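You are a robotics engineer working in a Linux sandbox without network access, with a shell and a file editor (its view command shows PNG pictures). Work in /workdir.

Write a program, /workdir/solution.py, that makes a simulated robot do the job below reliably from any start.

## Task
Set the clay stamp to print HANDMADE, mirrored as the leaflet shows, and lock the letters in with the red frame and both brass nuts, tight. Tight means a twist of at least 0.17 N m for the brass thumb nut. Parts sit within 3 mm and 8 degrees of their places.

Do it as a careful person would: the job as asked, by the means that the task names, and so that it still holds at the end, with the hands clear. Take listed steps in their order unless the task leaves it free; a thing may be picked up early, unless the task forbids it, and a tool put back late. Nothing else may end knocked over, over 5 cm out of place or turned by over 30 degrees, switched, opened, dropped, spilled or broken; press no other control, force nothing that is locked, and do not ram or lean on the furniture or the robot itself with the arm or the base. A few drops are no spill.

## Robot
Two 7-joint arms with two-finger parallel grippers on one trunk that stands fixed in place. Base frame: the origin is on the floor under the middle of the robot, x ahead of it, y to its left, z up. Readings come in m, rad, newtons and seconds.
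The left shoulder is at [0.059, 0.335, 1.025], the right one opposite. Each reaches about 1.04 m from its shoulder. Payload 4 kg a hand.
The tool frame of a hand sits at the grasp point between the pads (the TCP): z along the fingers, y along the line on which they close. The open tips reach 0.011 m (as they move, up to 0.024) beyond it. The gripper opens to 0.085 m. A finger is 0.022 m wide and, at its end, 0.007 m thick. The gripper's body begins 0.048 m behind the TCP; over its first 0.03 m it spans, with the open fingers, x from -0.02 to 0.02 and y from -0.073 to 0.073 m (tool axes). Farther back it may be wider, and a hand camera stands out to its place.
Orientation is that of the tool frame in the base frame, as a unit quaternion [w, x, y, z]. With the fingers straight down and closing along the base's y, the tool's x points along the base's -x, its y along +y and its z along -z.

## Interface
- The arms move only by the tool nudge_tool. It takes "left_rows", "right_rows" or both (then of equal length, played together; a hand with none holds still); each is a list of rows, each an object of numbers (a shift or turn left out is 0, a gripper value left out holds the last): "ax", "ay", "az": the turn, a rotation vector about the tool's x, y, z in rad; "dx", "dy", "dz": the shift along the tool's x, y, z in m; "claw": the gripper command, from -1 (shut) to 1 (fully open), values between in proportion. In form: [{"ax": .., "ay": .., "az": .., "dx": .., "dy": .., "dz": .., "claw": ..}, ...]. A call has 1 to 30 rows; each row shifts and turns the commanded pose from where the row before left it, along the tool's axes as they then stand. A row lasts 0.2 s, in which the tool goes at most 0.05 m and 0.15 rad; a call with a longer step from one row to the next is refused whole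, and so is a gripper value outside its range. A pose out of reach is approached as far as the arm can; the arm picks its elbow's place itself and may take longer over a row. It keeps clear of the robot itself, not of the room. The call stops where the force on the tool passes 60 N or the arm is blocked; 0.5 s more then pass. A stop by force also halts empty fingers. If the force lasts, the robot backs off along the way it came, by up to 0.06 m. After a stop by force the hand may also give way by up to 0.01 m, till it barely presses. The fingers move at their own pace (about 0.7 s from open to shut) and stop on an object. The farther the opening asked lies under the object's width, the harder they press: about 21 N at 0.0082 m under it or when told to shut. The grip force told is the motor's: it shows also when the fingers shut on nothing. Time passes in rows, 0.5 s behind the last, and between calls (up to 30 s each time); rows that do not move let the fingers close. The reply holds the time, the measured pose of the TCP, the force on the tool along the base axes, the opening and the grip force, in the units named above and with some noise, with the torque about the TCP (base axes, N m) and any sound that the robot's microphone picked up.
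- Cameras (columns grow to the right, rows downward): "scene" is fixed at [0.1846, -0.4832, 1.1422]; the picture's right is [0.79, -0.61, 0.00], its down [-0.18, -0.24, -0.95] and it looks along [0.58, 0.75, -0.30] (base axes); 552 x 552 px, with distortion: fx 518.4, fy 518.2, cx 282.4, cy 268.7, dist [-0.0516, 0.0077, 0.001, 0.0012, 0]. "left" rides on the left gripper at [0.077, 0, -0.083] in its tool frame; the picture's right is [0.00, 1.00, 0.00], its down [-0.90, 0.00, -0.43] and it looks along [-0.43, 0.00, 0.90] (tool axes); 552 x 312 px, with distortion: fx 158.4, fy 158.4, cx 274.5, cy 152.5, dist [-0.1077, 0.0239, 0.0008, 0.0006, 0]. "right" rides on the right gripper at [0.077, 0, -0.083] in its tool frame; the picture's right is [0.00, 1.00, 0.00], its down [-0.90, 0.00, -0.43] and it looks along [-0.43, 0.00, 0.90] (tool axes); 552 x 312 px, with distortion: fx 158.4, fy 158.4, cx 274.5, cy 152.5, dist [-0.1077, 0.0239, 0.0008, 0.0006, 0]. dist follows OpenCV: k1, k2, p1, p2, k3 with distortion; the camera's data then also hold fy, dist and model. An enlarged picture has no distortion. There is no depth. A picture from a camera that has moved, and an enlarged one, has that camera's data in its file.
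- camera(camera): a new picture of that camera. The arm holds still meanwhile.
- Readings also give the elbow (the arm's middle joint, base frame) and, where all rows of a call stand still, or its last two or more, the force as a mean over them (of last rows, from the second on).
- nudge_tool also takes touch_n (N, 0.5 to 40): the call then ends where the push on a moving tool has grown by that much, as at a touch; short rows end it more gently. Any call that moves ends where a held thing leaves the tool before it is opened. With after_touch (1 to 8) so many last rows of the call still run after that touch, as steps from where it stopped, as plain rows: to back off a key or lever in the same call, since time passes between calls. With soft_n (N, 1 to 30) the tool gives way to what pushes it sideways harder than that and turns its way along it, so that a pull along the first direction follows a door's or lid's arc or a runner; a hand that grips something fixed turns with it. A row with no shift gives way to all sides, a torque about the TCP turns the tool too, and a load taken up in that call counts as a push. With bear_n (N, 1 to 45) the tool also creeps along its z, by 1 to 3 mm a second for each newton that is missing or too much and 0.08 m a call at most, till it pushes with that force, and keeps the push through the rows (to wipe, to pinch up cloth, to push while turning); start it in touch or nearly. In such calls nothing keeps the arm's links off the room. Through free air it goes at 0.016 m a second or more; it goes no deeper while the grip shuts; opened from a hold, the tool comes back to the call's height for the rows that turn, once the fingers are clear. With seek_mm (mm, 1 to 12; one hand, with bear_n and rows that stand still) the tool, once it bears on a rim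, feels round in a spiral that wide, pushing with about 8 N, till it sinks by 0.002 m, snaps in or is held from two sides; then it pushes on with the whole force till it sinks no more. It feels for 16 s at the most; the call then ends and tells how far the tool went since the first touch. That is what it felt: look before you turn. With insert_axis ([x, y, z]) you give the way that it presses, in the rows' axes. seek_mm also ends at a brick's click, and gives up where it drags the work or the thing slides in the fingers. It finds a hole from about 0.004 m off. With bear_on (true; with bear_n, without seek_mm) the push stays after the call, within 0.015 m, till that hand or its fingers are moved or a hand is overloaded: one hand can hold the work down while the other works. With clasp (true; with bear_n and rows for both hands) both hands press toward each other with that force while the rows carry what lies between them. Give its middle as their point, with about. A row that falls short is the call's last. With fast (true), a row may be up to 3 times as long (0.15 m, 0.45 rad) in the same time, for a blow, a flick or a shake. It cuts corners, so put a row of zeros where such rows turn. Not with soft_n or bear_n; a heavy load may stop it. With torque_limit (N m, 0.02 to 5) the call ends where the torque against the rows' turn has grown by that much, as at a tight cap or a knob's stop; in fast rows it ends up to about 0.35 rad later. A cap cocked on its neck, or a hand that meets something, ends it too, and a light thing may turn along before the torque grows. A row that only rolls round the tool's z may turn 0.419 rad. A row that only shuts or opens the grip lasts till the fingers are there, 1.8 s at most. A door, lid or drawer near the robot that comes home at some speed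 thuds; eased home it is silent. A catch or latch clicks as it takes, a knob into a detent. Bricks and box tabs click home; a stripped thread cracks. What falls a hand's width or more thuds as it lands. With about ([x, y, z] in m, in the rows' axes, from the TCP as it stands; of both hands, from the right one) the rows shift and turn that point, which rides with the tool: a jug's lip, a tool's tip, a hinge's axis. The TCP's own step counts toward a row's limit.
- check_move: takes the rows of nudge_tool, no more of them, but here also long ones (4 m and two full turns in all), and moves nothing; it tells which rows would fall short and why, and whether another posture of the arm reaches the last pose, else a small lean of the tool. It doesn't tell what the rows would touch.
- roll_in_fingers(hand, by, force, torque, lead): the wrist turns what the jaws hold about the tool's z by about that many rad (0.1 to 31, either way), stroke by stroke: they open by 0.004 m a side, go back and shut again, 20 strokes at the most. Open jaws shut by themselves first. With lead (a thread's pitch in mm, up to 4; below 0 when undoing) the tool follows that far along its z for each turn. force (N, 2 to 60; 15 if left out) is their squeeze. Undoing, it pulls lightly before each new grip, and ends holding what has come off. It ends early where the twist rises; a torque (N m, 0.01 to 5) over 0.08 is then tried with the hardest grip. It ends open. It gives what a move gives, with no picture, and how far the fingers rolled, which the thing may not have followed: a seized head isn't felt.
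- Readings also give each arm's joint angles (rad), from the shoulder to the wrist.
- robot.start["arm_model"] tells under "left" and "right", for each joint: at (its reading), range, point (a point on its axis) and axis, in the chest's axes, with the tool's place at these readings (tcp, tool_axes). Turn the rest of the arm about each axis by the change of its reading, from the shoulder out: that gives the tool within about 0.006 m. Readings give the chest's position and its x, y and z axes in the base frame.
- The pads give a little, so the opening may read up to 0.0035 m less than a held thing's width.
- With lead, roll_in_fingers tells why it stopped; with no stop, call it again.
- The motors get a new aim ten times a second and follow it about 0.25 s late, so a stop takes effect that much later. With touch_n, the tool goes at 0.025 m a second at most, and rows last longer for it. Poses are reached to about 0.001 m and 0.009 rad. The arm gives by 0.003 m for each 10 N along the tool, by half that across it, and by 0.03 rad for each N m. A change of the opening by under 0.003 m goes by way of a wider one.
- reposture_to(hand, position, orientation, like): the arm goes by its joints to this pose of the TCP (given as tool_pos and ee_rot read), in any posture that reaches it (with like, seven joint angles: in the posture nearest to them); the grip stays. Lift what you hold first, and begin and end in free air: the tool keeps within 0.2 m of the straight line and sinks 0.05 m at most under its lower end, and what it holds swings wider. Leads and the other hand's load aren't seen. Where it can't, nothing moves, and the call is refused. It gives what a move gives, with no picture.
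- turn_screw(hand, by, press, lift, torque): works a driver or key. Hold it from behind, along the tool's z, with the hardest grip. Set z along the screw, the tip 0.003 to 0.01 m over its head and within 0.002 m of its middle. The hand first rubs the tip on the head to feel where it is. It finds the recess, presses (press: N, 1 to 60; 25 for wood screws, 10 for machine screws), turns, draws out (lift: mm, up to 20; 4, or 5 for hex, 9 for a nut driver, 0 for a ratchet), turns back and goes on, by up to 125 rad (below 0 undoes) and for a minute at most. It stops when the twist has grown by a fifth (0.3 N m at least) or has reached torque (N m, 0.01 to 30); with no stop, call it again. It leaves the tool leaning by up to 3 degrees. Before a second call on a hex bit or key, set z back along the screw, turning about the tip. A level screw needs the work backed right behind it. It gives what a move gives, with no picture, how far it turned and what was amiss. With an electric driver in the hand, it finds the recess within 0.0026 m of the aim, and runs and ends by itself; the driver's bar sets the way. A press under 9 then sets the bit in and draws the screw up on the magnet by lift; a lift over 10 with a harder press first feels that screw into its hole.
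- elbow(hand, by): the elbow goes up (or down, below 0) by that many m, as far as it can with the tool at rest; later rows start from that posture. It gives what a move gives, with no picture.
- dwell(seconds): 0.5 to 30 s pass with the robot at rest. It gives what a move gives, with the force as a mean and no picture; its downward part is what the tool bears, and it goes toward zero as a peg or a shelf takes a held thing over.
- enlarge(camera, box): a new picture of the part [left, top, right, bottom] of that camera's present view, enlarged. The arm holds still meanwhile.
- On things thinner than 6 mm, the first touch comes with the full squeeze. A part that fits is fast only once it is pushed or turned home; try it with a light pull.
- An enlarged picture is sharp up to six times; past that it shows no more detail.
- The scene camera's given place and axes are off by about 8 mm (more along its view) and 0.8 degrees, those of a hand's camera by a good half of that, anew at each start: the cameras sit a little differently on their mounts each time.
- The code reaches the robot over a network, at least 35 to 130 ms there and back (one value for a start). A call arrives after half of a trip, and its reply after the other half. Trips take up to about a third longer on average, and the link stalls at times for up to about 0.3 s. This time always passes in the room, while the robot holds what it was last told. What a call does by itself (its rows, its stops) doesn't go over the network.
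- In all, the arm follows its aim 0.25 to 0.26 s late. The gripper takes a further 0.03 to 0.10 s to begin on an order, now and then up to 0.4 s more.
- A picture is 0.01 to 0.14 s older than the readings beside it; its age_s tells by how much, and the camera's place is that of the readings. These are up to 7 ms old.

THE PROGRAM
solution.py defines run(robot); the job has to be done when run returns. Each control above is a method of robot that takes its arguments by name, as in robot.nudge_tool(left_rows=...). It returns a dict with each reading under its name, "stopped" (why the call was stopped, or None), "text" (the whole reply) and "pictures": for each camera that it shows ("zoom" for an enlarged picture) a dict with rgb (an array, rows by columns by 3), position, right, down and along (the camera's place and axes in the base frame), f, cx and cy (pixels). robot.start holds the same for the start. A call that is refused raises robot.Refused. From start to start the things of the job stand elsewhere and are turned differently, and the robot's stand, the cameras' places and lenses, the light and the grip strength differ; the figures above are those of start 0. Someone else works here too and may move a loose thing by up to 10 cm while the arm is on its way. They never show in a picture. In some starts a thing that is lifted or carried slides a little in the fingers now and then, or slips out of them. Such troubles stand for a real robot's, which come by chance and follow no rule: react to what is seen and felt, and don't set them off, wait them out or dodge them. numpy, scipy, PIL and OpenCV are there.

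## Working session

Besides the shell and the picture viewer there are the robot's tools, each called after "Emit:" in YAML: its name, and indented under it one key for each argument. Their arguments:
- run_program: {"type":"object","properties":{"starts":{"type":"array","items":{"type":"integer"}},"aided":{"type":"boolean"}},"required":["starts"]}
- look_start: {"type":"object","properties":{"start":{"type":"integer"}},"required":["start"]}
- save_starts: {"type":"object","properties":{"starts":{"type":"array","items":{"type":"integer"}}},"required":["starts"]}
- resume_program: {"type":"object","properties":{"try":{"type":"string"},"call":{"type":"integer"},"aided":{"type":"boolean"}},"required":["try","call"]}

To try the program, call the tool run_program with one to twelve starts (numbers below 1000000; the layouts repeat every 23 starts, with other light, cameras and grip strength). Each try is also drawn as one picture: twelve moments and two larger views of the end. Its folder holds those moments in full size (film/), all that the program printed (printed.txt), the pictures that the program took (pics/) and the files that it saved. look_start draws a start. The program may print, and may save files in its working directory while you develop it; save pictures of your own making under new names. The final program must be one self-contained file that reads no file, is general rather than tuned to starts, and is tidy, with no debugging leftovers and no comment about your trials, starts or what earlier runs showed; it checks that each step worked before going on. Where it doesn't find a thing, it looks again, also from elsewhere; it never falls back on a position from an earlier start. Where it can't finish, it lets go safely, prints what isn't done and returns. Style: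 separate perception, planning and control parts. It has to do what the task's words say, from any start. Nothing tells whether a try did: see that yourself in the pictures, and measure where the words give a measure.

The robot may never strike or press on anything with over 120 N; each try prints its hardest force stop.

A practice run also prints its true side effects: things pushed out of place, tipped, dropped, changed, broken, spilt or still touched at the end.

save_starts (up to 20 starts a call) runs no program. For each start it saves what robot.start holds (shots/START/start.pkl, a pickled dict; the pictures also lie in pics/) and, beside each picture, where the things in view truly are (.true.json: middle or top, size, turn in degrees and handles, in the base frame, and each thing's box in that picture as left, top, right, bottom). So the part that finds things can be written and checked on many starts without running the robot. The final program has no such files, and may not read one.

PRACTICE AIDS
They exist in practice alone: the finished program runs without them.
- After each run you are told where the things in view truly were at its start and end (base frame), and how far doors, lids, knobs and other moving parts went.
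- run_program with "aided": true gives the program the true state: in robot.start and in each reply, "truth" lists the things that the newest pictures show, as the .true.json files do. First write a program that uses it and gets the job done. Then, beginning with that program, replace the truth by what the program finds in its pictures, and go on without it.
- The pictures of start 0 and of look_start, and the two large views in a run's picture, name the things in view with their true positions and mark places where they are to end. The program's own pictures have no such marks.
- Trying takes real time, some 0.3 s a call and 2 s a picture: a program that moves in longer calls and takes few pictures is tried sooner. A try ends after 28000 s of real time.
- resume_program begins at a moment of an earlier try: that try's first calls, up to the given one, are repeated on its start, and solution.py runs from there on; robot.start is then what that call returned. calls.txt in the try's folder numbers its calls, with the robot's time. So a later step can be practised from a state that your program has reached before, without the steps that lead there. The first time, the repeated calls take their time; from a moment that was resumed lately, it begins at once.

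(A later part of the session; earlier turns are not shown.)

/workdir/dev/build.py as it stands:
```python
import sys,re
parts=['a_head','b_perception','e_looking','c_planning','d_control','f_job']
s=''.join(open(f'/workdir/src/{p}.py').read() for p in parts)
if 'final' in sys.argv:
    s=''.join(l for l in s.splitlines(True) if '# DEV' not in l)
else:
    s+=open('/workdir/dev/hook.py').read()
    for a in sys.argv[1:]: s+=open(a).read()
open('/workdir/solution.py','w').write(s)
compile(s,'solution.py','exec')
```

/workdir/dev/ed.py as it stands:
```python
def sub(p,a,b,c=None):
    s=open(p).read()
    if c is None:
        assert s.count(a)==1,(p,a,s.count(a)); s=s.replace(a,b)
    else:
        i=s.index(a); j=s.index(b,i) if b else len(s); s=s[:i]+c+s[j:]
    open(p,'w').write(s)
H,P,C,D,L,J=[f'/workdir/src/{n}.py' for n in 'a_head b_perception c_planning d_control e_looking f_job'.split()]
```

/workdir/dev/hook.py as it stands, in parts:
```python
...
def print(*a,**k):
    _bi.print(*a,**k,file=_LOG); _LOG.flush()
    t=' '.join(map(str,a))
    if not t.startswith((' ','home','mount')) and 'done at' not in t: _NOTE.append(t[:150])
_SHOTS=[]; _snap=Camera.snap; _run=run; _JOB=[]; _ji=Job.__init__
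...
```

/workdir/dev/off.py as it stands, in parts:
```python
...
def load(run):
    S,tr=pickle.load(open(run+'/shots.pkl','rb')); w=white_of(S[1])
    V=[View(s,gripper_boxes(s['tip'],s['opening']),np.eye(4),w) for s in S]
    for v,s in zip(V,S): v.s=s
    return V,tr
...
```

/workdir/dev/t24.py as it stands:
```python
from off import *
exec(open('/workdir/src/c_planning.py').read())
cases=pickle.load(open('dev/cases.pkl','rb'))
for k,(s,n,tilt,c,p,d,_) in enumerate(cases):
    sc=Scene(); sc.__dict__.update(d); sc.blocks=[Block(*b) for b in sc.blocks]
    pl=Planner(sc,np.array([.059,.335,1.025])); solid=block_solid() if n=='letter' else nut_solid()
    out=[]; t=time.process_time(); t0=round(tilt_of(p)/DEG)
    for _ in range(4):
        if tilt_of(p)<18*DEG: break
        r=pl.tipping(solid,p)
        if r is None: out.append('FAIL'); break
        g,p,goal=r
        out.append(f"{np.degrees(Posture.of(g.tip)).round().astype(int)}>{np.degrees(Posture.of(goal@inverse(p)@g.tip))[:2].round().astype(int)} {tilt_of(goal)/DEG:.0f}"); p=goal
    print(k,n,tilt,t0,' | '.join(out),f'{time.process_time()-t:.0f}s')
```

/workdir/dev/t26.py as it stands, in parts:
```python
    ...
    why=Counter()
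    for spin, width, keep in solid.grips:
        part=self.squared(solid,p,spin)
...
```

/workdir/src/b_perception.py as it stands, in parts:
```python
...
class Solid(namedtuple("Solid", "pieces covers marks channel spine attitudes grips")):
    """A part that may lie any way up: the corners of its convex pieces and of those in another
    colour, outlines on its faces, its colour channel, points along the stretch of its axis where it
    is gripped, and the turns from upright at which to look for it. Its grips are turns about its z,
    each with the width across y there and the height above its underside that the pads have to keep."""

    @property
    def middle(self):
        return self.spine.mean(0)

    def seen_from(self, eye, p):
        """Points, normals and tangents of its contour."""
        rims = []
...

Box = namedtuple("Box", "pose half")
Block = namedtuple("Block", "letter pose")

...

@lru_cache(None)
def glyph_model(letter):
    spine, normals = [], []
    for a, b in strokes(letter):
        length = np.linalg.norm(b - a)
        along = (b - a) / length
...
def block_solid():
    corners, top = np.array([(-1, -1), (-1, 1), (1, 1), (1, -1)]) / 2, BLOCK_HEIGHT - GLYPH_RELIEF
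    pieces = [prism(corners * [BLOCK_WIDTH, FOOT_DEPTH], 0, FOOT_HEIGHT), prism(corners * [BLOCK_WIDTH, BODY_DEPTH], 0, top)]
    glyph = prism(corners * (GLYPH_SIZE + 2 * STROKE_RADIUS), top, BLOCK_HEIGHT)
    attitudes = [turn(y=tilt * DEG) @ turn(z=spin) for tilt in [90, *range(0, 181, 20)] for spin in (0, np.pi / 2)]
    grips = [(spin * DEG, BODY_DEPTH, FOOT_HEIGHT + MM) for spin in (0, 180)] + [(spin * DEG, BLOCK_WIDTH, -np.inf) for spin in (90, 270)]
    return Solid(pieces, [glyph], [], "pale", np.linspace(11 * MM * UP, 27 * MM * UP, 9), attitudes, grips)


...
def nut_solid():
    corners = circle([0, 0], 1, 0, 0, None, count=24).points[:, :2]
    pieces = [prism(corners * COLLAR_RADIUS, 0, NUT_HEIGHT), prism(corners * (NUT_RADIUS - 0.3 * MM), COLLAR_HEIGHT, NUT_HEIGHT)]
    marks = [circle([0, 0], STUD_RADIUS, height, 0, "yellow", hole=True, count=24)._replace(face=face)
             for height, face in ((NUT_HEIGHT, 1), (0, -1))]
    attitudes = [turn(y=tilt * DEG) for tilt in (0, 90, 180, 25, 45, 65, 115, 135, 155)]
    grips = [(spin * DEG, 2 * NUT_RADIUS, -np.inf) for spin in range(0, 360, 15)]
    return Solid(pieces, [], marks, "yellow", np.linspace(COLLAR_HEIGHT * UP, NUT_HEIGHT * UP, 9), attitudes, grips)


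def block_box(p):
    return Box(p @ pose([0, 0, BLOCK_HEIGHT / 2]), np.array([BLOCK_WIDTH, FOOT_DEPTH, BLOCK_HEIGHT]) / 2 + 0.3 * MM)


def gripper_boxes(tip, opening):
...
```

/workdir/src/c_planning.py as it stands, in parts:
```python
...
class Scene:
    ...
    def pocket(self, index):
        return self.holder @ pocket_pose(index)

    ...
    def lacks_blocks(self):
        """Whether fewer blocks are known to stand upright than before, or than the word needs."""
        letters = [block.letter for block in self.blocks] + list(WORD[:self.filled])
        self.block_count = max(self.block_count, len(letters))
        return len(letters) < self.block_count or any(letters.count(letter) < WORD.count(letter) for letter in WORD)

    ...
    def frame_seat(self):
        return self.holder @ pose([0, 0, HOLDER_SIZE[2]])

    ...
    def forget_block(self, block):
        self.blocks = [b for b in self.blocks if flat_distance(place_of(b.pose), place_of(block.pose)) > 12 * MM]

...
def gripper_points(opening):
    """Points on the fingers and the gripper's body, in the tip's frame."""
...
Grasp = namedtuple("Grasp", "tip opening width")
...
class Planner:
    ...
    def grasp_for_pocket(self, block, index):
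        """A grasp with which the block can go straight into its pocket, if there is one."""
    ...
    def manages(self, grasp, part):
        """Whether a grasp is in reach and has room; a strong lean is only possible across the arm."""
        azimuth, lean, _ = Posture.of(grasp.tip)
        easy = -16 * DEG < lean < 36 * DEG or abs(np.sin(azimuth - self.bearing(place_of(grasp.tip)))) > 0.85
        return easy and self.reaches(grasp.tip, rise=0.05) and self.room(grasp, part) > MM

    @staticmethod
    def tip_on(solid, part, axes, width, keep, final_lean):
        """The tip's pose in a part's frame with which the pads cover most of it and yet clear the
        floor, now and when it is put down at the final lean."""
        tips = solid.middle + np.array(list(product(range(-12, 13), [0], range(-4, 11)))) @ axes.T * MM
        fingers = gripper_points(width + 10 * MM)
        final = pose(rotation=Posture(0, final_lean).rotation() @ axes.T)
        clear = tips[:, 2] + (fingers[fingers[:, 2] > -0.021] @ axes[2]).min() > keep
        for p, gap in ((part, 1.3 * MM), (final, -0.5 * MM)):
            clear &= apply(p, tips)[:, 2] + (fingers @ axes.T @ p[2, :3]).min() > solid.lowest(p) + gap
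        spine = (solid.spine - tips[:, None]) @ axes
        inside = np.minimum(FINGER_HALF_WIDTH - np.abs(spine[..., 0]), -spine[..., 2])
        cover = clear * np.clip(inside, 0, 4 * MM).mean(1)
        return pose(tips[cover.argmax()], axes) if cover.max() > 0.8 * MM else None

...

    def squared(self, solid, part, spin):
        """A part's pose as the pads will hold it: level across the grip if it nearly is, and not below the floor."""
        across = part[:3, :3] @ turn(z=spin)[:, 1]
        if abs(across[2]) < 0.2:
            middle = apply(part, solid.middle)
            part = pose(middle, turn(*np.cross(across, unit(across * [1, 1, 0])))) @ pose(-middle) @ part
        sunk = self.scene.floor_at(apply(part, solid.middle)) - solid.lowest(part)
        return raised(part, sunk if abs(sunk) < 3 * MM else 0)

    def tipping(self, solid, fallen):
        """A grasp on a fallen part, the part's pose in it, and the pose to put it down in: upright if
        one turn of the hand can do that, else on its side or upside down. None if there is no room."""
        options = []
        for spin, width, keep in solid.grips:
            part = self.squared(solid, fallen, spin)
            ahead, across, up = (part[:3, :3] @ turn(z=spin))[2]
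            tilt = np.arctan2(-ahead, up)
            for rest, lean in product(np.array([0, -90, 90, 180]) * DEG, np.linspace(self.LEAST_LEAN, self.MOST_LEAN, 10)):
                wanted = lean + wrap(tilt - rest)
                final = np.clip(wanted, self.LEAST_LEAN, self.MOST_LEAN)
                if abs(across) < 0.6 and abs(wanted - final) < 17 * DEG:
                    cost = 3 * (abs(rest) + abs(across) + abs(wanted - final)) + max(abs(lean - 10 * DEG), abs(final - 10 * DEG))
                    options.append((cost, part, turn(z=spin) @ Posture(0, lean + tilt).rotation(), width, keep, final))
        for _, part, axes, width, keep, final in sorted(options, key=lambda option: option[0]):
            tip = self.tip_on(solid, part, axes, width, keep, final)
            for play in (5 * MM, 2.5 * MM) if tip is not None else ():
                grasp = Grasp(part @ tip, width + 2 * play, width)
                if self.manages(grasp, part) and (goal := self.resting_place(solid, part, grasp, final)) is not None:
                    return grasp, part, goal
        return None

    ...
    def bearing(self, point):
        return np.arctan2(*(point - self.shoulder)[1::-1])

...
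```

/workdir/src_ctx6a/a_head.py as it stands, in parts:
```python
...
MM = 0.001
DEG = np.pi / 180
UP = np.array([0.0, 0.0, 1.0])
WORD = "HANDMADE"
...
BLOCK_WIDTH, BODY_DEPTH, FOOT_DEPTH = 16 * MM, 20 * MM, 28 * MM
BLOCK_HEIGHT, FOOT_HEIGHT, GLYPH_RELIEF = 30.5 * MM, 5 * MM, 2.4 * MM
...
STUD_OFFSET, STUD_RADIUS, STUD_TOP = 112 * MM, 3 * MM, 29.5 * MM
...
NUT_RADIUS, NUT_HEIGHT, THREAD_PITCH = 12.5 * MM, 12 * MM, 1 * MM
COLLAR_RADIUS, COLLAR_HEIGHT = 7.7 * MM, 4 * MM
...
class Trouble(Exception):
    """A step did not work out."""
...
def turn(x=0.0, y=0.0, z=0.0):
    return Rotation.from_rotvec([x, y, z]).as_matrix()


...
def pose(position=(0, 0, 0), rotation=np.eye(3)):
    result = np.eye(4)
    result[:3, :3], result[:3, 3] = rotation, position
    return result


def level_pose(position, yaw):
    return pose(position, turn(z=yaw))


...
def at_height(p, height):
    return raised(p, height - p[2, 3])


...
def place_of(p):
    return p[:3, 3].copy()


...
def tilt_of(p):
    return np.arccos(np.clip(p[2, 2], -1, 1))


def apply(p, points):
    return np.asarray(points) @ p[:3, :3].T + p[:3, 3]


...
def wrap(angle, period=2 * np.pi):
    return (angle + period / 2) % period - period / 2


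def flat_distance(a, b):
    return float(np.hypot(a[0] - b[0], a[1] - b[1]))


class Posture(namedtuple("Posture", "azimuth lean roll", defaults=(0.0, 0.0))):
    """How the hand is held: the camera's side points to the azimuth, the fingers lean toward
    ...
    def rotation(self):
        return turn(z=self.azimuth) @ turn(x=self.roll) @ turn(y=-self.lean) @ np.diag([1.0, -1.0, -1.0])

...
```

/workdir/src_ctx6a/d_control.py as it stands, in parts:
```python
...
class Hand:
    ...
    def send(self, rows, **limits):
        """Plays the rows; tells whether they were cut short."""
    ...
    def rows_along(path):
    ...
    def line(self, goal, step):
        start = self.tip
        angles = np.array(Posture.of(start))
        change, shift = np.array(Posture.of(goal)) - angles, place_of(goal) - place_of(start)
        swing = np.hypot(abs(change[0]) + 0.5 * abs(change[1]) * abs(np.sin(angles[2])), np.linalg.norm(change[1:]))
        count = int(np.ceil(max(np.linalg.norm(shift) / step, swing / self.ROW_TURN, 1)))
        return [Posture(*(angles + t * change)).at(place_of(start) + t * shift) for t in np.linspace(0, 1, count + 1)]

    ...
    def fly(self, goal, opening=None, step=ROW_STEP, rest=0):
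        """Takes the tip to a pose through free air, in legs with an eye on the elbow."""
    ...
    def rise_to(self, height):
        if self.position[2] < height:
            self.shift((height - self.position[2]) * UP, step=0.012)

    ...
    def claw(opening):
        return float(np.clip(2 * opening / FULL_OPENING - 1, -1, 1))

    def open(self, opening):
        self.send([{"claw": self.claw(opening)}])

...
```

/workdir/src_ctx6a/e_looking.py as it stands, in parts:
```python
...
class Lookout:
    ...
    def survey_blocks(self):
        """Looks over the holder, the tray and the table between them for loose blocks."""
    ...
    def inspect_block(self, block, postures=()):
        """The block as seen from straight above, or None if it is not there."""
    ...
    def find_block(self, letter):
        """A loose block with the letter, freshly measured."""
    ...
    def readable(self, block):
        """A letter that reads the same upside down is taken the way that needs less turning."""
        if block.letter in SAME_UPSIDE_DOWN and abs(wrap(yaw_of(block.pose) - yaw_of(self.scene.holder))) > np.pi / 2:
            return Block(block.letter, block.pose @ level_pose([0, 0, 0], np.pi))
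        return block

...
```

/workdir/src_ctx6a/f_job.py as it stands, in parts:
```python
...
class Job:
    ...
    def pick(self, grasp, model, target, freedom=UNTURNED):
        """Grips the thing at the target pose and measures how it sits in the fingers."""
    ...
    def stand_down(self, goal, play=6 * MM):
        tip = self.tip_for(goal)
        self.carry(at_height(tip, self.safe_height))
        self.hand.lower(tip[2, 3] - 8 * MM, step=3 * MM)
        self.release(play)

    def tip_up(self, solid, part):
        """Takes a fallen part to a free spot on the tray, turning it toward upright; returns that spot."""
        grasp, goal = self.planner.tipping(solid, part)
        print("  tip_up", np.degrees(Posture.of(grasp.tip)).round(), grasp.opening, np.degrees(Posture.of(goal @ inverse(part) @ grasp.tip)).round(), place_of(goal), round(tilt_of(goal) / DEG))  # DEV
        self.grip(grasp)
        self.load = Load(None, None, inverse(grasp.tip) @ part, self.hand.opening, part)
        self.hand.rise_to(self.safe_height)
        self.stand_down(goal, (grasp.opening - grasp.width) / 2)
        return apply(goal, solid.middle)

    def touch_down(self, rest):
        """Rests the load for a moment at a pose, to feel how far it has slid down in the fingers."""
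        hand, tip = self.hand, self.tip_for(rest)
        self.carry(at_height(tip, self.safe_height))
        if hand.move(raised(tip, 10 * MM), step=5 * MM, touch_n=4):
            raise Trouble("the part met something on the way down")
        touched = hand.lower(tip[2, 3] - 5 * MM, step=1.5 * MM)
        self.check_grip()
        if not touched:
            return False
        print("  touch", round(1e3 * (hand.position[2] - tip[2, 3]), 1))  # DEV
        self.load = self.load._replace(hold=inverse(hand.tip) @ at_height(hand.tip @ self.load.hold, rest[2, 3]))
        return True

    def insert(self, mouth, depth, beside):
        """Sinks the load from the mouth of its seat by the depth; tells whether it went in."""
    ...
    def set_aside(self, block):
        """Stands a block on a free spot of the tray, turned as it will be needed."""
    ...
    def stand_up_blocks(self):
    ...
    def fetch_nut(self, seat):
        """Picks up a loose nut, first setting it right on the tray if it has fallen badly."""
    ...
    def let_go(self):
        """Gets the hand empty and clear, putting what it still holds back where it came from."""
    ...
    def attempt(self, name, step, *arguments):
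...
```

```bash
cd /workdir && python3 - <<'EOF'
import sys; sys.path.insert(0,'dev')
from ed import *
sub(P,'''is gripped, and the turns from upright at which to look for it. Its grips are turns about its z,
    each with the width across y there and the height above its underside that the pads have to keep."""''',
'''is gripped, the turns from upright at which to look for it, and its grips."""''')
sub(P,'''Box = namedtuple("Box", "pose half")
''','''# A grip closes along the y of its pose, on that width; the pads stay higher on the part than "above".
Grip = namedtuple("Grip", "pose width above", defaults=[-np.inf])
Box = namedtuple("Box", "pose half")
''')
sub(P,'    grips = [(spin * DEG, BODY_DEPTH, FOOT_HEIGHT + MM)','\n\n\n@lru_cache(None)\ndef nut_solid','''    spine, grips = np.linspace(11 * MM * UP, 27 * MM * UP, 9), []
    for way in (-np.pi / 2, np.pi / 2):
        grips += [Grip(level_pose(spine.mean(0), way + np.pi / 2), BODY_DEPTH, FOOT_HEIGHT + MM),
                  Grip(level_pose(spine.mean(0), way), BLOCK_WIDTH),
                  Grip(pose(BLOCK_HEIGHT / 2 * UP, turn(x=way)), BLOCK_HEIGHT)]
    return Solid(pieces, [glyph], [], "pale", spine, attitudes, grips)''')
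sub(P,'    grips = [(spin * DEG, 2 * NUT_RADIUS, -np.inf)','\n\n\ndef block_box','''    spine = np.linspace(COLLAR_HEIGHT * UP, NUT_HEIGHT * UP, 9)
    grips = [Grip(level_pose(spine.mean(0), spin * DEG), 2 * NUT_RADIUS) for spin in range(0, 360, 15)]
    return Solid(pieces, [], marks, "yellow", spine, attitudes, grips)''')
sub(C,'    def tip_on(solid, part, axes, width, keep, final_lean):','        for p, gap in ((part','''    def tip_on(solid, part, grip, axes, final_lean):
        """The tip's pose in a part's frame with which the pads cover most of it and yet clear the
        floor, now and when it is put down at the final lean."""
        tips = place_of(grip.pose) + np.array(list(product(range(-12, 13), [0], range(-4, 11)))) @ axes.T * MM
        fingers = gripper_points(grip.width + 10 * MM)
        final = pose(rotation=Posture(0, final_lean).rotation() @ axes.T)
        clear = tips[:, 2] + (fingers[fingers[:, 2] > -0.021] @ axes[2]).min() > grip.above
''')
sub(C,'''    def squared(self, solid, part, spin):''','''    def squared(self, solid, part, grip):''')
sub(C,'''        across = part[:3, :3] @ turn(z=spin)[:, 1]
''','''        across = (part @ grip.pose)[:3, 1]
''')
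sub(C,'        for spin, width, keep in solid.grips:','                if self.manages(grasp, part) and (goal','''        for grip in solid.grips:
            part = self.squared(solid, fallen, grip)
            ahead, across, up = (part @ grip.pose)[2, :3]
            tilt = np.arctan2(-ahead, up)
            for rest, lean in product(np.array([0, -90, 90, 180]) * DEG, np.linspace(self.LEAST_LEAN, self.MOST_LEAN, 10)):
                wanted = lean + wrap(tilt - rest)
                final = np.clip(wanted, self.LEAST_LEAN, self.MOST_LEAN)
                if abs(across) < 0.6 and abs(wanted - final) < 17 * DEG:
                    axes = grip.pose[:3, :3] @ Posture(0, lean + tilt).rotation()
                    still_off = tilt_of(Posture(0, wanted).rotation() @ axes.T) + abs(across) + abs(wanted - final)
                    strain = max(abs(lean - 10 * DEG), abs(final - 10 * DEG))
                    options.append((3 * still_off + strain, part, grip, axes, final))
        for _, part, grip, axes, final in sorted(options, key=lambda option: option[0]):
            tip = self.tip_on(solid, part, grip, axes, final)
            for play in (5 * MM, 2.5 * MM) if tip is not None else ():
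                grasp = Grasp(part @ tip, grip.width + 2 * play, grip.width)
''')
sub(J,'    def tip_up(self, solid, part):','        print("  tip_up"','''    def tip_up(self, solid, fallen):
        """Takes a fallen part to a free spot on the tray, turning it toward upright, or else
        takes away the block that is in the way. Returns where the part now lies."""
        plan = self.planner.tipping(solid, fallen)
        if plan is None:
            self.make_room(apply(fallen, solid.middle))
            return apply(fallen, solid.middle)
        grasp, part, goal = plan
''')
sub(J,'''    def touch_down(self, rest):''','''    def make_room(self, place):
        blocks = sorted(self.scene.blocks, key=lambda block: flat_distance(place_of(block.pose), place))
        if not blocks or flat_distance(place_of(blocks[0].pose), place) > 0.06:
            raise Trouble("there is no way to grip the fallen part")
        if seen := self.lookout.inspect_block(blocks[0]):
            self.set_aside(self.lookout.readable(seen))

    def touch_down(self, rest):''')
EOF
python3 dev/t24.py | grep -n "" | cut -d: -f2- | head -30
```

```text
0 letter 91 99 [34 -5  0]>[-14  -5] 90 | [-104   55    0]>[-104  -35] 0 0s
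1 letter 56 166 FAIL 0s
2 brass 180 176 [28 55  0]>[ 35 -35] 90 | [35 55  0]>[-119  -35] 0 0s
3 letter 91 98 [12  5  0]>[-27   1] 90 | [-117   55    0]>[-118  -35] 0 0s
4 letter 91 98 FAIL 0s
5 letter 101 101 [-84   5   0]>[-27   5] 90 | [63 55  0]>[-117  -35] 0 0s
6 letter 101 102 FAIL 0s
7 letter 91 86 [65 55  0]>[-121  -31] 0 0s
8 letter 101 102 FAIL 0s
9 brass 180 177 [-162    5    0]>[73  8] 180 | [73 55  0]>[ 73 -35] 90 | [73 55  0]>[-106  -35] 0 0s
10 letter 101 102 [90 15  0]>[-20  14] 90 | [-110   55    0]>[-112  -35] 0 1s
11 letter 90 89 [-31  15   0]>[-30  11] 90 | [60 55  0]>[-123  -35] 0 0s
12 brass 25 27 [90 -5  0]>[71 22] 0 0s
13 brass 90 87 [-93  25   0]>[-123   22] 90 | [57 55  0]>[-123  -35] 0 0s
14 letter 129 136 [11 35  0]>[-125   -9] 180 | [-125   55    0]>[ 38 -35] 90 | [-142  -35    0]>[-88  55] 0 5s
15 letter 91 88 [130  15   0]>[94 13] 90 | [ 94 -35   0]>[-88  55] 0 0s
16 letter 57 163 [1 5 0]>[-84 -12] 180 | [-84  55   0]>[ 33 -35] 90 | [33 55  0]>[-122  -35] 0 1s
17 letter 71 66 [11 25  0]>[-84  49] 90 | [-84  55   0]>[-109  -35] 0 0s
18 letter 91 102 FAIL 1s
19 brass 26 25 [-55  25   0]>[-109    0] 0 0s
20 brass 180 175 [-96  55   0]>[-98 -35] 94 | [ 82 -35   0]>[56 55] 4 0s
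21 letter 91 90 [55 15  0]>[-27  14] 90 | [63 55  0]>[-100  -35] 0 0s
22 brass 144 150 [-152   -5  -17]>[-99  55] 94 | [81 55  0]>[-99 -35] 4 0s
23 letter 101 102 [-13   5 -12]>[-12   5] 90 | [-102   55    0]>[-102  -35] 0 0s
24 letter 180 174 [-15  15   0]>[-102    9] 180 | [-102  -35    0]>[79 55] 90 | [-101   55    0]>[-102  -35] 0 0s
25 letter 91 84 [-99 -25   0]>[-117   55] 4 0s
26 letter 91 86 [116  15   0]>[-113   11] 90 | [67 55  0]>[-113  -35] 0 0s
27 brass 140 145 [-92  35   0]>[-117  -22] 90 | [-117   55    0]>[ 63 -35] 0 0s
```

```bash
cd /workdir && cat dev/hook.py dev/x2.py dev/sh.py
```

```text
import pickle as _pk, traceback as _tb, builtins as _bi, inspect as _ins
_LOG=open('log.txt','w'); _NOTE=[]
def print(*a,**k):
    _bi.print(*a,**k,file=_LOG); _LOG.flush()
    t=' '.join(map(str,a))
    if not t.startswith((' ','home','mount')) and 'done at' not in t: _NOTE.append(t[:150])
_SHOTS=[]; _snap=Camera.snap; _run=run; _JOB=[]; _ji=Job.__init__
def _snap2(self,*a,**k):
    rob=self.robot
    class W:
        def enlarge(s,**kw):
            r=rob.enlarge(**kw); s.r=r; return r
    self.robot=w=W()
    try: v=_snap(self,*a,**k)
    finally: self.robot=rob
    z=dict(w.r['pictures']['zoom']); z['rgb']=cv2.imencode('.png',z['rgb'])[1]
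    tag=_ins.currentframe().f_back.f_code.co_name
    _bi.print(f"   [{len(_SHOTS)} {tag} {self.hand.reading['time_s']}]",file=_LOG)
    _SHOTS.append(dict(z,tag=tag,tip=self.hand.tip,opening=self.hand.opening,t=self.hand.reading['time_s'],error=self.mount_error,white=self.white,truth=w.r.get('truth')))
    return v
Camera.snap=_snap2
def _ji2(self,robot): _ji(self,robot); _JOB.append(self)
Job.__init__=_ji2
_STATES=[]; _att=Job.attempt
def _state(self,name):
    _STATES.append((name,self.hand.reading['time_s'],_pk.dumps((self.scene.__dict__|{'blocks':[tuple(b) for b in self.scene.blocks]},self.camera.mounts,self.camera.mount_error,self.camera.white))))
def _att2(self,name,*a):
    _state(self,name); return _att(self,name,*a)
Job.attempt=_att2
_send=Hand.send; _EL=[0,0]
def _send2(self,rows,**k):
    r=_send(self,rows,**k)
    if self.side=='left': _EL.append(self.value('elbow')[1])
    return r
Hand.send=_send2
def _main(robot): _run(robot)
def run(robot):
    np.set_printoptions(suppress=True,linewidth=200)
    try: _main(robot)
    except Exception: print(_tb.format_exc()); _NOTE.append(_tb.format_exc()[-200:])
    if _JOB: _state(_JOB[0],'end')
    _pk.dump(_SHOTS,open('shots.pkl','wb')); _pk.dump(_STATES,open('states.pkl','wb'))
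    _bi.print(' | '.join(_NOTE[-8:]),'elbow',max(_EL[5:]+[0]))

def _main(robot):
    job=Job(robot); scene=job.scene; hand=job.hand; lookout=job.lookout; planner=job.planner; camera=job.camera
    job.attempt("survey",job.prepare)
    rng=np.random.default_rng(int(abs(scene.tray[0,3]*1e6)))
    def drop(goal):
        hand.rise_to(job.safe_height)
        path=hand.line(at_height(goal,job.safe_height),0.004)
        f=rng.uniform(0.05,1.0)
        hand.fly(path[int(f*(len(path)-1))],step=0.02)
        rows=hand.rows_along(hand.line(at_height(goal,job.safe_height),0.02))[:2]
        rows[0]['claw']=hand.claw(hand.opening+0.006)
        at=hand.position
        hand.send(rows); job.load=None
        hand.open(0.05)
        print('drop',round(f,2),at)
    def truth(view):
        t=_SHOTS[-1]['truth']; return t if isinstance(t,list) else t.get('things')
    T={}
    def wide():
        for p in ((0.60,scene.tray[1,3]),(0.76,scene.holder[1,3])):
            v=lookout.wide_view(p)
            for i,t in enumerate(truth(v)): T[t['name'],tuple(t['centre'])]=t
    for index in rng.permutation(8)[:4]:
        try:
            block=lookout.find_block(WORD[index])
            grasp=planner.grasp_for_pocket(block.pose,index)
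            if not grasp: continue
            job.pick(grasp,glyph_model(WORD[index]),block.pose); scene.forget_block(block)
            drop(pose([-0.02,0,0])@job.tip_for(scene.pocket(index)))
        except Trouble as t: print(t); job.let_go()
    for side in (-1,1):
        try:
            seat=scene.frame_seat()@pose([side*STUD_OFFSET,0,.005])
            nut=lookout.find_nut(place_of(seat))
            grasp,az=planner.nut_grasp(nut,seat)
            job.pick(grasp,nut_model(),level_pose(place_of(nut),Posture.of(grasp.tip).azimuth))
            goal=seat if side>0 else pose(apply(scene.tray,[rng.uniform(-.15,.15),rng.uniform(-.03,.08),0]))
            drop(planner.nut_tip(goal,az,25*DEG))
        except Trouble as t: print(t); job.let_go()
    wide()
    for t in list(T.values()):
        if ('block' in t['name'] and t['tilt']>5) or 'nut' in t['name']:
            print(' ',t['name'],t['centre'],t['tilt'],t['foot_top_z'])
            c=np.array(t['centre'])
            try:
                lookout.go_over(c,0.17,opening=0.05); camera.snap(c,0.04)
                lookout.go_over(c+turn(z=planner.bearing(c))@[-.06,0,0],0.17); camera.snap(c,0.04)
            except Trouble as t: print(t)
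    hand.rise_to(0.95)
from off import *
V=load2('runs/'+sys.argv[1]); I=[int(a) for a in sys.argv[3:]] or range(len(V))
c=int(sys.argv[2])
mont([V[i].s['rgb'][...,::-1] for i in I],'pics/m1.png',c,min(1.5,2.8/c))
```

```bash
cd /workdir && cat > dev/x3.py <<'EOF'

_tu=Job.tip_up
def _tu2(self,solid,fallen):
    t=_SHOTS[-1]['truth']; t=t if isinstance(t,list) else t.get('things')
    c=apply(fallen,solid.middle)
    t=min(t,key=lambda t:flat_distance(t['centre'],c))
    print('  TRUTH',t['name'][:14],t['centre'],t['tilt'],'| fit',c.round(3),round(tilt_of(fallen)/DEG))
    return _tu(self,solid,fallen)
Job.tip_up=_tu2
def _main(robot):
    job=Job(robot); scene=job.scene; hand=job.hand; lookout=job.lookout; planner=job.planner; camera=job.camera
    job.attempt("survey",job.prepare)
    rng=np.random.default_rng(int(abs(scene.tray[0,3]*1e6)))
    def drop(goal,lean):
        hand.rise_to(job.safe_height)
        goal=Posture(planner.bearing(place_of(goal))-np.pi/2*(lean>0.7),lean).at(place_of(goal))
        hand.fly(at_height(goal,job.safe_height+0.015),step=0.02)
        rows=hand.rows_along(hand.line(pose([-.04,0,0])@hand.tip,0.02))[:2]
        rows[0]['claw']=hand.claw(hand.opening+0.006)
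        at=hand.position
        hand.send(rows); job.load=None
        hand.open(0.05)
        print(' drop',at)
    seat=scene.frame_seat()@pose([-STUD_OFFSET,0,.005])
    near=place_of(seat)
    def fetch(again):
        scene.nuts=[]; job.fetch_nut(pose(near))
    for k in range(4):
        if not job.attempt(f'nut {k}',fetch): break
        if k==3: job.stand_down(job.load.origin); break
        goal=pose(apply(scene.tray,[rng.choice([-.18,.18,-.1,.1]),rng.uniform(-.03,.08),0]))
        if abs(goal[1,3])>.25: goal[1,3]*=.7
        drop(goal,rng.choice([25,60,60])*DEG); near=hand.position
    def stand(again):
        lookout.survey_blocks(); job.stand_up_blocks()
        if scene.lacks_blocks(): raise Trouble('still lacking')
    scene.lacks_blocks()
    for index in rng.permutation(8)[:2]:
        try:
            block=lookout.find_block(WORD[index])
            grasp=planner.grasp_for_pocket(block.pose,index)
            if not grasp: continue
            job.pick(grasp,glyph_model(WORD[index]),block.pose); scene.forget_block(block)
            f=rng.uniform(0,1)
            drop(pose(f*place_of(block.pose)+(1-f)*place_of(scene.pocket(index))+[.02,0,0]),25*DEG)
            job.attempt('block',stand)
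        except Trouble as t: print(t); job.let_go()
    hand.rise_to(0.95)
EOF
python3 dev/build.py dev/x3.py
```

```text
(no output)
```

Emit:
run_program:
  starts: [2,4,6,7,8,11]
  aided: true

```text
start 2: the program ran to its end; ended at 387 s after 263 calls; force stops 0; side effects: bs nut1 is still touched; picture: runs/029_start2/film.png
truly, at the start (base frame, m): type holder middle [0.724, 0.092, 0.755], turned -89.0 degrees; letter h block middle [0.576, 0.132, 0.76], turned -87.0 degrees; letter a block middle [0.576, 0.182, 0.76], turned -94.0 degrees; letter n block middle [0.637, 0.232, 0.76], turned -88.0 degrees; letter d block middle [0.576, 0.032, 0.76], turned 94.0 degrees; letter m block middle [0.636, 0.082, 0.76], turned -92.0 degrees; letter a block middle [0.636, 0.032, 0.76], turned -85.0 degrees; letter d block middle [0.636, 0.182, 0.76], turned 87.0 degrees; letter e block middle [0.576, 0.082, 0.76], turned -93.0 degrees; clamp frame middle [0.819, 0.046, 0.756], turned -84.0 degrees; brass thumb nut middle [0.813, 0.222, 0.746], turned -94.0 degrees; brass thumb nut middle [0.742, -0.114, 0.746], turned -90.0 degrees; letter t block middle [0.577, 0.232, 0.76], turned -95.0 degrees; letter k block middle [0.636, 0.132, 0.76], turned -86.0 degrees; type tray middle [0.606, 0.132, 0.745], turned -90.0 degrees; brush carton middle [0.64, -0.218, 0.749], turned -2.0 degrees
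truly, at the end (base frame, m): type holder middle [0.724, 0.092, 0.755], turned -89.0 degrees; letter h block middle [0.576, 0.132, 0.76], turned -87.0 degrees; letter a block middle [0.576, 0.182, 0.76], turned -94.0 degrees; letter n block middle [0.62, 0.213, 0.76], turned -69.0 degrees; letter d block middle [0.576, 0.032, 0.76], turned 94.0 degrees; letter m block middle [0.636, 0.082, 0.76], turned -92.0 degrees; letter a block middle [0.628, 0.033, 0.76], turned -80.0 degrees; letter d block middle [0.636, 0.182, 0.76], turned 87.0 degrees; letter e block middle [0.576, 0.082, 0.76], turned -93.0 degrees; clamp frame middle [0.819, 0.046, 0.756], turned -84.0 degrees; brass thumb nut middle [0.574, 0.243, 0.758], turned -16.0 degrees; brass thumb nut middle [0.668, 0.175, 0.814], turned 78.0 degrees; letter k block middle [0.636, 0.132, 0.76], turned -86.0 degrees; type tray middle [0.606, 0.132, 0.745], turned -90.0 degrees; letter t block middle [0.569, 0.226, 0.76], turned -101.0 degrees; frame rest middle [0.819, 0.046, 0.747], turned -84.0 degrees
truly, parts that move: brown mailer left inner wall turns from 90 (shut) to 0 (open) degrees: 0 at the start, 0 to 0 on the way, 0 at the end
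nut 1: the fingers met something on the way down | nut 1: the fingers met something on the way down | nut 1: the arm fell short of a pose | Traceback (most recent call last):
  File "solution.py", line 2018, in run
    try: _main(robot)
         ~~~~~^^^^^^^
  File "solution.py", line 2055 | ({self.reading['stopped']})")
<run_path>.Trouble: a move was cut short (stopped in row 4 (left hand): the arm was blocked (upper arm on something outside); the commanded pose is now the measured one)
 elbow 0.6087

start 4: the program ran to its end; ended at 1416 s after 1019 calls; force stops 0; side effects: none; picture: runs/029_start4/film.png
truly, at the start (base frame, m): type holder middle [0.738, 0.079, 0.755], turned -86.0 degrees; letter h block middle [0.572, 0.151, 0.76], turned -86.0 degrees; letter a block middle [0.572, 0.201, 0.76], turned -93.0 degrees; letter n block middle [0.631, 0.252, 0.76], turned -87.0 degrees; letter d block middle [0.573, 0.051, 0.76], turned 95.0 degrees; letter m block middle [0.633, 0.102, 0.76], turned -91.0 degrees; letter a block middle [0.633, 0.052, 0.76], turned -84.0 degrees; letter d block middle [0.632, 0.202, 0.76], turned 88.0 degrees; letter e block middle [0.573, 0.101, 0.76], turned -92.0 degrees; clamp frame middle [0.848, 0.042, 0.756], turned -106.0 degrees; brass thumb nut middle [0.733, 0.299, 0.746], turned -95.0 degrees; brass thumb nut middle [0.721, -0.109, 0.746], turned -64.0 degrees; letter t block middle [0.571, 0.251, 0.76], turned -94.0 degrees; letter k block middle [0.632, 0.152, 0.76], turned -85.0 degrees; type tray middle [0.602, 0.152, 0.745], turned -89.0 degrees; brush carton middle [0.64, -0.218, 0.749], turned -2.0 degrees
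truly, at the end (base frame, m): type holder middle [0.738, 0.079, 0.755], turned -86.0 degrees; letter h block middle [0.572, 0.152, 0.76], turned -87.0 degrees; letter a block middle [0.563, 0.202, 0.76], turned -91.0 degrees; letter n block middle [0.648, 0.253, 0.76], turned -58.0 degrees; letter d block middle [0.572, 0.231, 0.76], turned 101.0 degrees; letter m block middle [0.74, 0.09, 0.769], turned -20.0 degrees; letter a block middle [0.639, 0.051, 0.76], turned -85.0 degrees; letter d block middle [0.702, 0.138, 0.756], turned 2.0 degrees; letter e block middle [0.573, 0.102, 0.76], turned -93.0 degrees; clamp frame middle [0.848, 0.042, 0.756], turned -106.0 degrees; brass thumb nut middle [0.659, 0.282, 0.754], turned 40.0 degrees; brass thumb nut middle [0.59, 0.207, 0.751], turned -16.0 degrees; letter t block middle [0.619, 0.214, 0.765], turned -77.0 degrees; letter k block middle [0.632, 0.152, 0.76], turned -86.0 degrees; type tray middle [0.602, 0.152, 0.745], turned -90.0 degrees; frame rest middle [0.848, 0.042, 0.747], turned -106.0 degrees
truly, parts that move: brown mailer left inner wall turns from 90 (shut) to 0 (open) degrees: 0 at the start, 0 to 0 on the way, 0 at the end; brown mailer left wall top turns from 90 (shut) to 0 (open) degrees: 0 at the start, 0 to 0 on the way, 0 at the end
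block: the fingers did not close on the part | block: the fingers did not close on the part | block: the fingers did not close on the part | block: the fingers did not close on the part | block: the fingers did not close on the part | block: the fingers did not close on the part | block: the fingers did not close on the part | block: the fingers did not close on the part elbow 0.4937

start 6: the program ran to its end; ended at 181 s after 138 calls; force stops 0; side effects: bs nut0 is still touched; picture: runs/029_start6/film.png
truly, at the start (base frame, m): type holder middle [0.749, 0.135, 0.755], turned -90.0 degrees; letter h block middle [0.582, 0.104, 0.76], turned -94.0 degrees; letter a block middle [0.588, 0.154, 0.76], turned -101.0 degrees; letter n block middle [0.653, 0.197, 0.76], turned -95.0 degrees; letter d block middle [0.57, 0.005, 0.76], turned 87.0 degrees; letter m block middle [0.635, 0.048, 0.76], turned -99.0 degrees; letter a block middle [0.629, -0.002, 0.76], turned -92.0 degrees; letter d block middle [0.647, 0.147, 0.76], turned 80.0 degrees; letter e block middle [0.576, 0.055, 0.76], turned -100.0 degrees; clamp frame middle [0.836, 0.028, 0.756], turned -98.0 degrees; brass thumb nut middle [0.735, 0.303, 0.746], turned -65.0 degrees; brass thumb nut middle [0.65, -0.108, 0.746], turned -93.0 degrees; brush carton middle [0.64, -0.218, 0.749], turned -2.0 degrees; brown mailer left inner wall middle [0.647, -0.314, 0.741], turned to 0.0 degrees (shut 90.0, open 0.0); letter t block middle [0.594, 0.204, 0.76], turned -102.0 degrees; brown mailer left front ear middle [0.566, -0.377, 0.741], turned to -0.0 degrees (shut 90.0, open 0.0)
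truly, at the end (base frame, m): type holder middle [0.749, 0.135, 0.755], turned -90.0 degrees; letter h block middle [0.582, 0.104, 0.76], turned -94.0 degrees; letter a block middle [0.588, 0.154, 0.76], turned -101.0 degrees; letter n block middle [0.674, 0.197, 0.76], turned -69.0 degrees; letter d block middle [0.552, 0.014, 0.76], turned 82.0 degrees; letter m block middle [0.635, 0.048, 0.76], turned -99.0 degrees; letter a block middle [0.629, -0.002, 0.76], turned -92.0 degrees; letter d block middle [0.647, 0.147, 0.76], turned 80.0 degrees; letter e block middle [0.576, 0.055, 0.76], turned -100.0 degrees; clamp frame middle [0.836, 0.028, 0.756], turned -98.0 degrees; brass thumb nut middle [0.64, 0.119, 0.815], turned 53.0 degrees; brass thumb nut middle [0.65, -0.108, 0.746], turned -93.0 degrees; letter k block middle [0.641, 0.097, 0.76], turned -93.0 degrees; type tray middle [0.611, 0.101, 0.745], turned -97.0 degrees; letter t block middle [0.573, 0.205, 0.76], turned -91.0 degrees; frame rest middle [0.836, 0.028, 0.747], turned -98.0 degrees
truly, parts that move: brown mailer left inner wall turns from 90 (shut) to 0 (open) degrees: 0 at the start, 0 to 0 on the way, 0 at the end; brown mailer left front ear turns from 90 (shut) to 0 (open) degrees: -0 at the start, -0 to -0 on the way, -0 at the end
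Traceback (most recent call last):
  File "solution.py", line 2018, in run
    try: _main(robot)
         ~~~~~^^^^^^^
  File "solution.py", line 2055 | ({self.reading['stopped']})")
<run_path>.Trouble: a move was cut short (stopped in row 4 (left hand): the arm was blocked (upper arm on something outside); the commanded pose is now the measured one)
 elbow 0.5774

start 7: the program ran to its end; ended at 428 s after 282 calls; force stops 0; side effects: none; picture: runs/029_start7/film.png
truly, at the start (base frame, m): type holder middle [0.737, 0.103, 0.755], turned -94.0 degrees; letter h block middle [0.571, 0.105, 0.76], turned -89.0 degrees; letter a block middle [0.573, 0.155, 0.76], turned -96.0 degrees; letter n block middle [0.635, 0.203, 0.76], turned -90.0 degrees; letter d block middle [0.568, 0.005, 0.76], turned 92.0 degrees; letter m block middle [0.63, 0.053, 0.76], turned -94.0 degrees; letter a block middle [0.628, 0.003, 0.76], turned -87.0 degrees; letter d block middle [0.633, 0.153, 0.76], turned 85.0 degrees; letter e block middle [0.57, 0.055, 0.76], turned -95.0 degrees; clamp frame middle [0.866, 0.155, 0.756], turned -88.0 degrees; brass thumb nut middle [0.626, 0.31, 0.746], turned -63.0 degrees; brass thumb nut middle [0.687, -0.075, 0.746], turned -69.0 degrees; letter t block middle [0.575, 0.205, 0.76], turned -97.0 degrees; letter k block middle [0.631, 0.103, 0.76], turned -88.0 degrees; type tray middle [0.601, 0.104, 0.745], turned -92.0 degrees; brush carton middle [0.64, -0.218, 0.749], turned -2.0 degrees
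truly, at the end (base frame, m): type holder middle [0.737, 0.103, 0.755], turned -94.0 degrees; letter h block middle [0.572, 0.105, 0.76], turned -89.0 degrees; letter a block middle [0.573, 0.155, 0.76], turned -96.0 degrees; letter n block middle [0.635, 0.203, 0.76], turned -90.0 degrees; letter d block middle [0.549, 0.03, 0.76], turned 77.0 degrees; letter m block middle [0.734, 0.099, 0.769], turned -19.0 degrees; letter a block middle [0.638, 0.0, 0.76], turned -102.0 degrees; letter d block middle [0.633, 0.153, 0.76], turned 85.0 degrees; letter e block middle [0.702, 0.13, 0.755], turned -17.0 degrees; clamp frame middle [0.866, 0.155, 0.756], turned -88.0 degrees; brass thumb nut middle [0.557, 0.001, 0.751], turned 29.0 degrees; brass thumb nut middle [0.575, 0.026, 0.754], turned -127.0 degrees; letter k block middle [0.631, 0.103, 0.76], turned -88.0 degrees; type tray middle [0.601, 0.104, 0.745], turned -92.0 degrees; letter t block middle [0.575, 0.205, 0.76], turned -97.0 degrees; frame rest middle [0.866, 0.155, 0.747], turned -88.0 degrees
truly, parts that move: brown mailer left inner wall turns from 90 (shut) to 0 (open) degrees: 0 at the start, 0 to 0 on the way, 0 at the end
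nut 2: the fingers met something on the way down | nut 2: the fingers met something on the way down | nut 2: the fingers met something on the way down | nut 2: the fingers met something on the way down | nut 2: the fingers met something on the way down elbow 0.4344

start 8: the program ran to its end; ended at 386 s after 243 calls; force stops 0; side effects: bs nut0 is still touched; picture: runs/029_start8/film.png
truly, at the start (base frame, m): type holder middle [0.753, 0.129, 0.755], turned -84.0 degrees; letter h block middle [0.581, 0.125, 0.76], turned -85.0 degrees; letter a block middle [0.579, 0.175, 0.76], turned -92.0 degrees; letter n block middle [0.638, 0.227, 0.76], turned -86.0 degrees; letter d block middle [0.584, 0.025, 0.76], turned 96.0 degrees; letter m block middle [0.642, 0.077, 0.76], turned -90.0 degrees; letter a block middle [0.644, 0.027, 0.76], turned -83.0 degrees; letter d block middle [0.639, 0.177, 0.76], turned 89.0 degrees; letter e block middle [0.582, 0.075, 0.76], turned -91.0 degrees; clamp frame middle [0.837, 0.201, 0.756], turned -91.0 degrees; brass thumb nut middle [0.673, 0.304, 0.746], turned -99.0 degrees; brass thumb nut middle [0.737, -0.082, 0.746], turned -103.0 degrees; letter t block middle [0.578, 0.225, 0.76], turned -93.0 degrees; letter k block middle [0.641, 0.127, 0.76], turned -84.0 degrees; type tray middle [0.611, 0.126, 0.745], turned -88.0 degrees; brush carton middle [0.64, -0.218, 0.749], turned -2.0 degrees
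truly, at the end (base frame, m): type holder middle [0.753, 0.129, 0.755], turned -84.0 degrees; letter h block middle [0.581, 0.125, 0.76], turned -86.0 degrees; letter a block middle [0.577, 0.176, 0.76], turned -90.0 degrees; letter n block middle [0.629, 0.228, 0.76], turned -85.0 degrees; letter d block middle [0.584, 0.025, 0.76], turned 96.0 degrees; letter m block middle [0.642, 0.077, 0.76], turned -90.0 degrees; letter a block middle [0.644, 0.027, 0.76], turned -83.0 degrees; letter d block middle [0.639, 0.177, 0.76], turned 89.0 degrees; letter e block middle [0.582, 0.074, 0.76], turned -93.0 degrees; clamp frame middle [0.837, 0.201, 0.756], turned -91.0 degrees; brass thumb nut middle [0.615, 0.206, 0.815], turned -29.0 degrees; brass thumb nut middle [0.737, -0.082, 0.746], turned -103.0 degrees; letter t block middle [0.578, 0.225, 0.76], turned -93.0 degrees; letter k block middle [0.652, 0.138, 0.76], turned -61.0 degrees; type tray middle [0.611, 0.126, 0.745], turned -88.0 degrees; frame rest middle [0.837, 0.201, 0.747], turned -91.0 degrees
truly, parts that move: brown mailer left inner wall turns from 90 (shut) to 0 (open) degrees: 0 at the start, 0 to 0 on the way, 0 at the end; brown mailer left wall top turns from 90 (shut) to 0 (open) degrees: 0 at the start, 0 to 0 on the way, 0 at the end
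nut 2: the arm fell short of a pose | nut 2: the fingers met something on the way down | Traceback (most recent call last):
  File "solution.py", line 2018, in run
    try: _main(robot)
         ~~~~~^^^^^^^
  File "solution.py", line 2055 | ({self.reading['stopped']})")
<run_path>.Trouble: a move was cut short (stopped in row 5 (left hand): the arm was blocked (upper arm on something outside); the commanded pose is now the measured one)
 elbow 0.6336

start 11: the program ran to its end; ended at 1629 s after 1244 calls; force stops 0; side effects: none; picture: runs/029_start11/film.png
truly, at the start (base frame, m): type holder middle [0.747, 0.116, 0.755], turned -96.0 degrees; letter h block middle [0.576, 0.017, 0.76], turned -92.0 degrees; letter a block middle [0.58, 0.067, 0.76], turned -99.0 degrees; letter n block middle [0.644, 0.112, 0.76], turned -93.0 degrees; letter d block middle [0.567, -0.082, 0.76], turned 89.0 degrees; letter m block middle [0.631, -0.037, 0.76], turned -97.0 degrees; letter a block middle [0.627, -0.087, 0.76], turned -90.0 degrees; letter d block middle [0.639, 0.062, 0.76], turned 82.0 degrees; letter e block middle [0.571, -0.032, 0.76], turned -98.0 degrees; clamp frame middle [0.857, 0.081, 0.756], turned -90.0 degrees; brass thumb nut middle [0.734, 0.307, 0.746], turned -111.0 degrees; brass thumb nut middle [0.739, -0.108, 0.746], turned -73.0 degrees; brush carton middle [0.64, -0.218, 0.749], turned -2.0 degrees; letter k block middle [0.635, 0.012, 0.76], turned -91.0 degrees; type tray middle [0.605, 0.015, 0.745], turned -95.0 degrees; letter t block middle [0.584, 0.117, 0.76], turned -100.0 degrees
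truly, at the end (base frame, m): type holder middle [0.747, 0.116, 0.755], turned -96.0 degrees; letter h block middle [0.578, 0.017, 0.76], turned -93.0 degrees; letter a block middle [0.578, 0.068, 0.76], turned -97.0 degrees; letter n block middle [0.644, 0.112, 0.76], turned -93.0 degrees; letter d block middle [0.565, -0.084, 0.76], turned 89.0 degrees; letter m block middle [0.655, 0.036, 0.753], turned -156.0 degrees; letter a block middle [0.639, -0.092, 0.76], turned -153.0 degrees; letter d block middle [0.64, 0.062, 0.76], turned 82.0 degrees; letter e block middle [0.571, -0.032, 0.76], turned -98.0 degrees; clamp frame middle [0.857, 0.081, 0.756], turned -90.0 degrees; brass thumb nut middle [0.581, 0.12, 0.782], turned -110.0 degrees; brass thumb nut middle [0.531, -0.132, 0.752], turned -16.0 degrees; letter k block middle [0.618, 0.002, 0.76], turned -78.0 degrees; letter t block middle [0.583, 0.122, 0.76], turned -99.0 degrees; type tray middle [0.605, 0.015, 0.745], turned -95.0 degrees; frame rest middle [0.857, 0.081, 0.747], turned -90.0 degrees
truly, parts that move: brown mailer left inner wall turns from 90 (shut) to 0 (open) degrees: 0 at the start, 0 to 0 on the way, 0 at the end; brown mailer left front ear turns from 90 (shut) to 0 (open) degrees: -0 at the start, -0 to -0 on the way, -0 at the end; brown mailer left wall top turns from 90 (shut) to 0 (open) degrees: 0 at the start, 0 to 0 on the way, 0 at the end
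nut 3: the nut is nowhere to be seen | nut 3: the nut is nowhere to be seen | block: the fingers met something on the way down | block: the fingers met something on the way down | block: the fingers met something on the way down | block: the fingers met something on the way down | block: the fingers met something on the way down | block: the fingers met something on the way down elbow 0.5701
```

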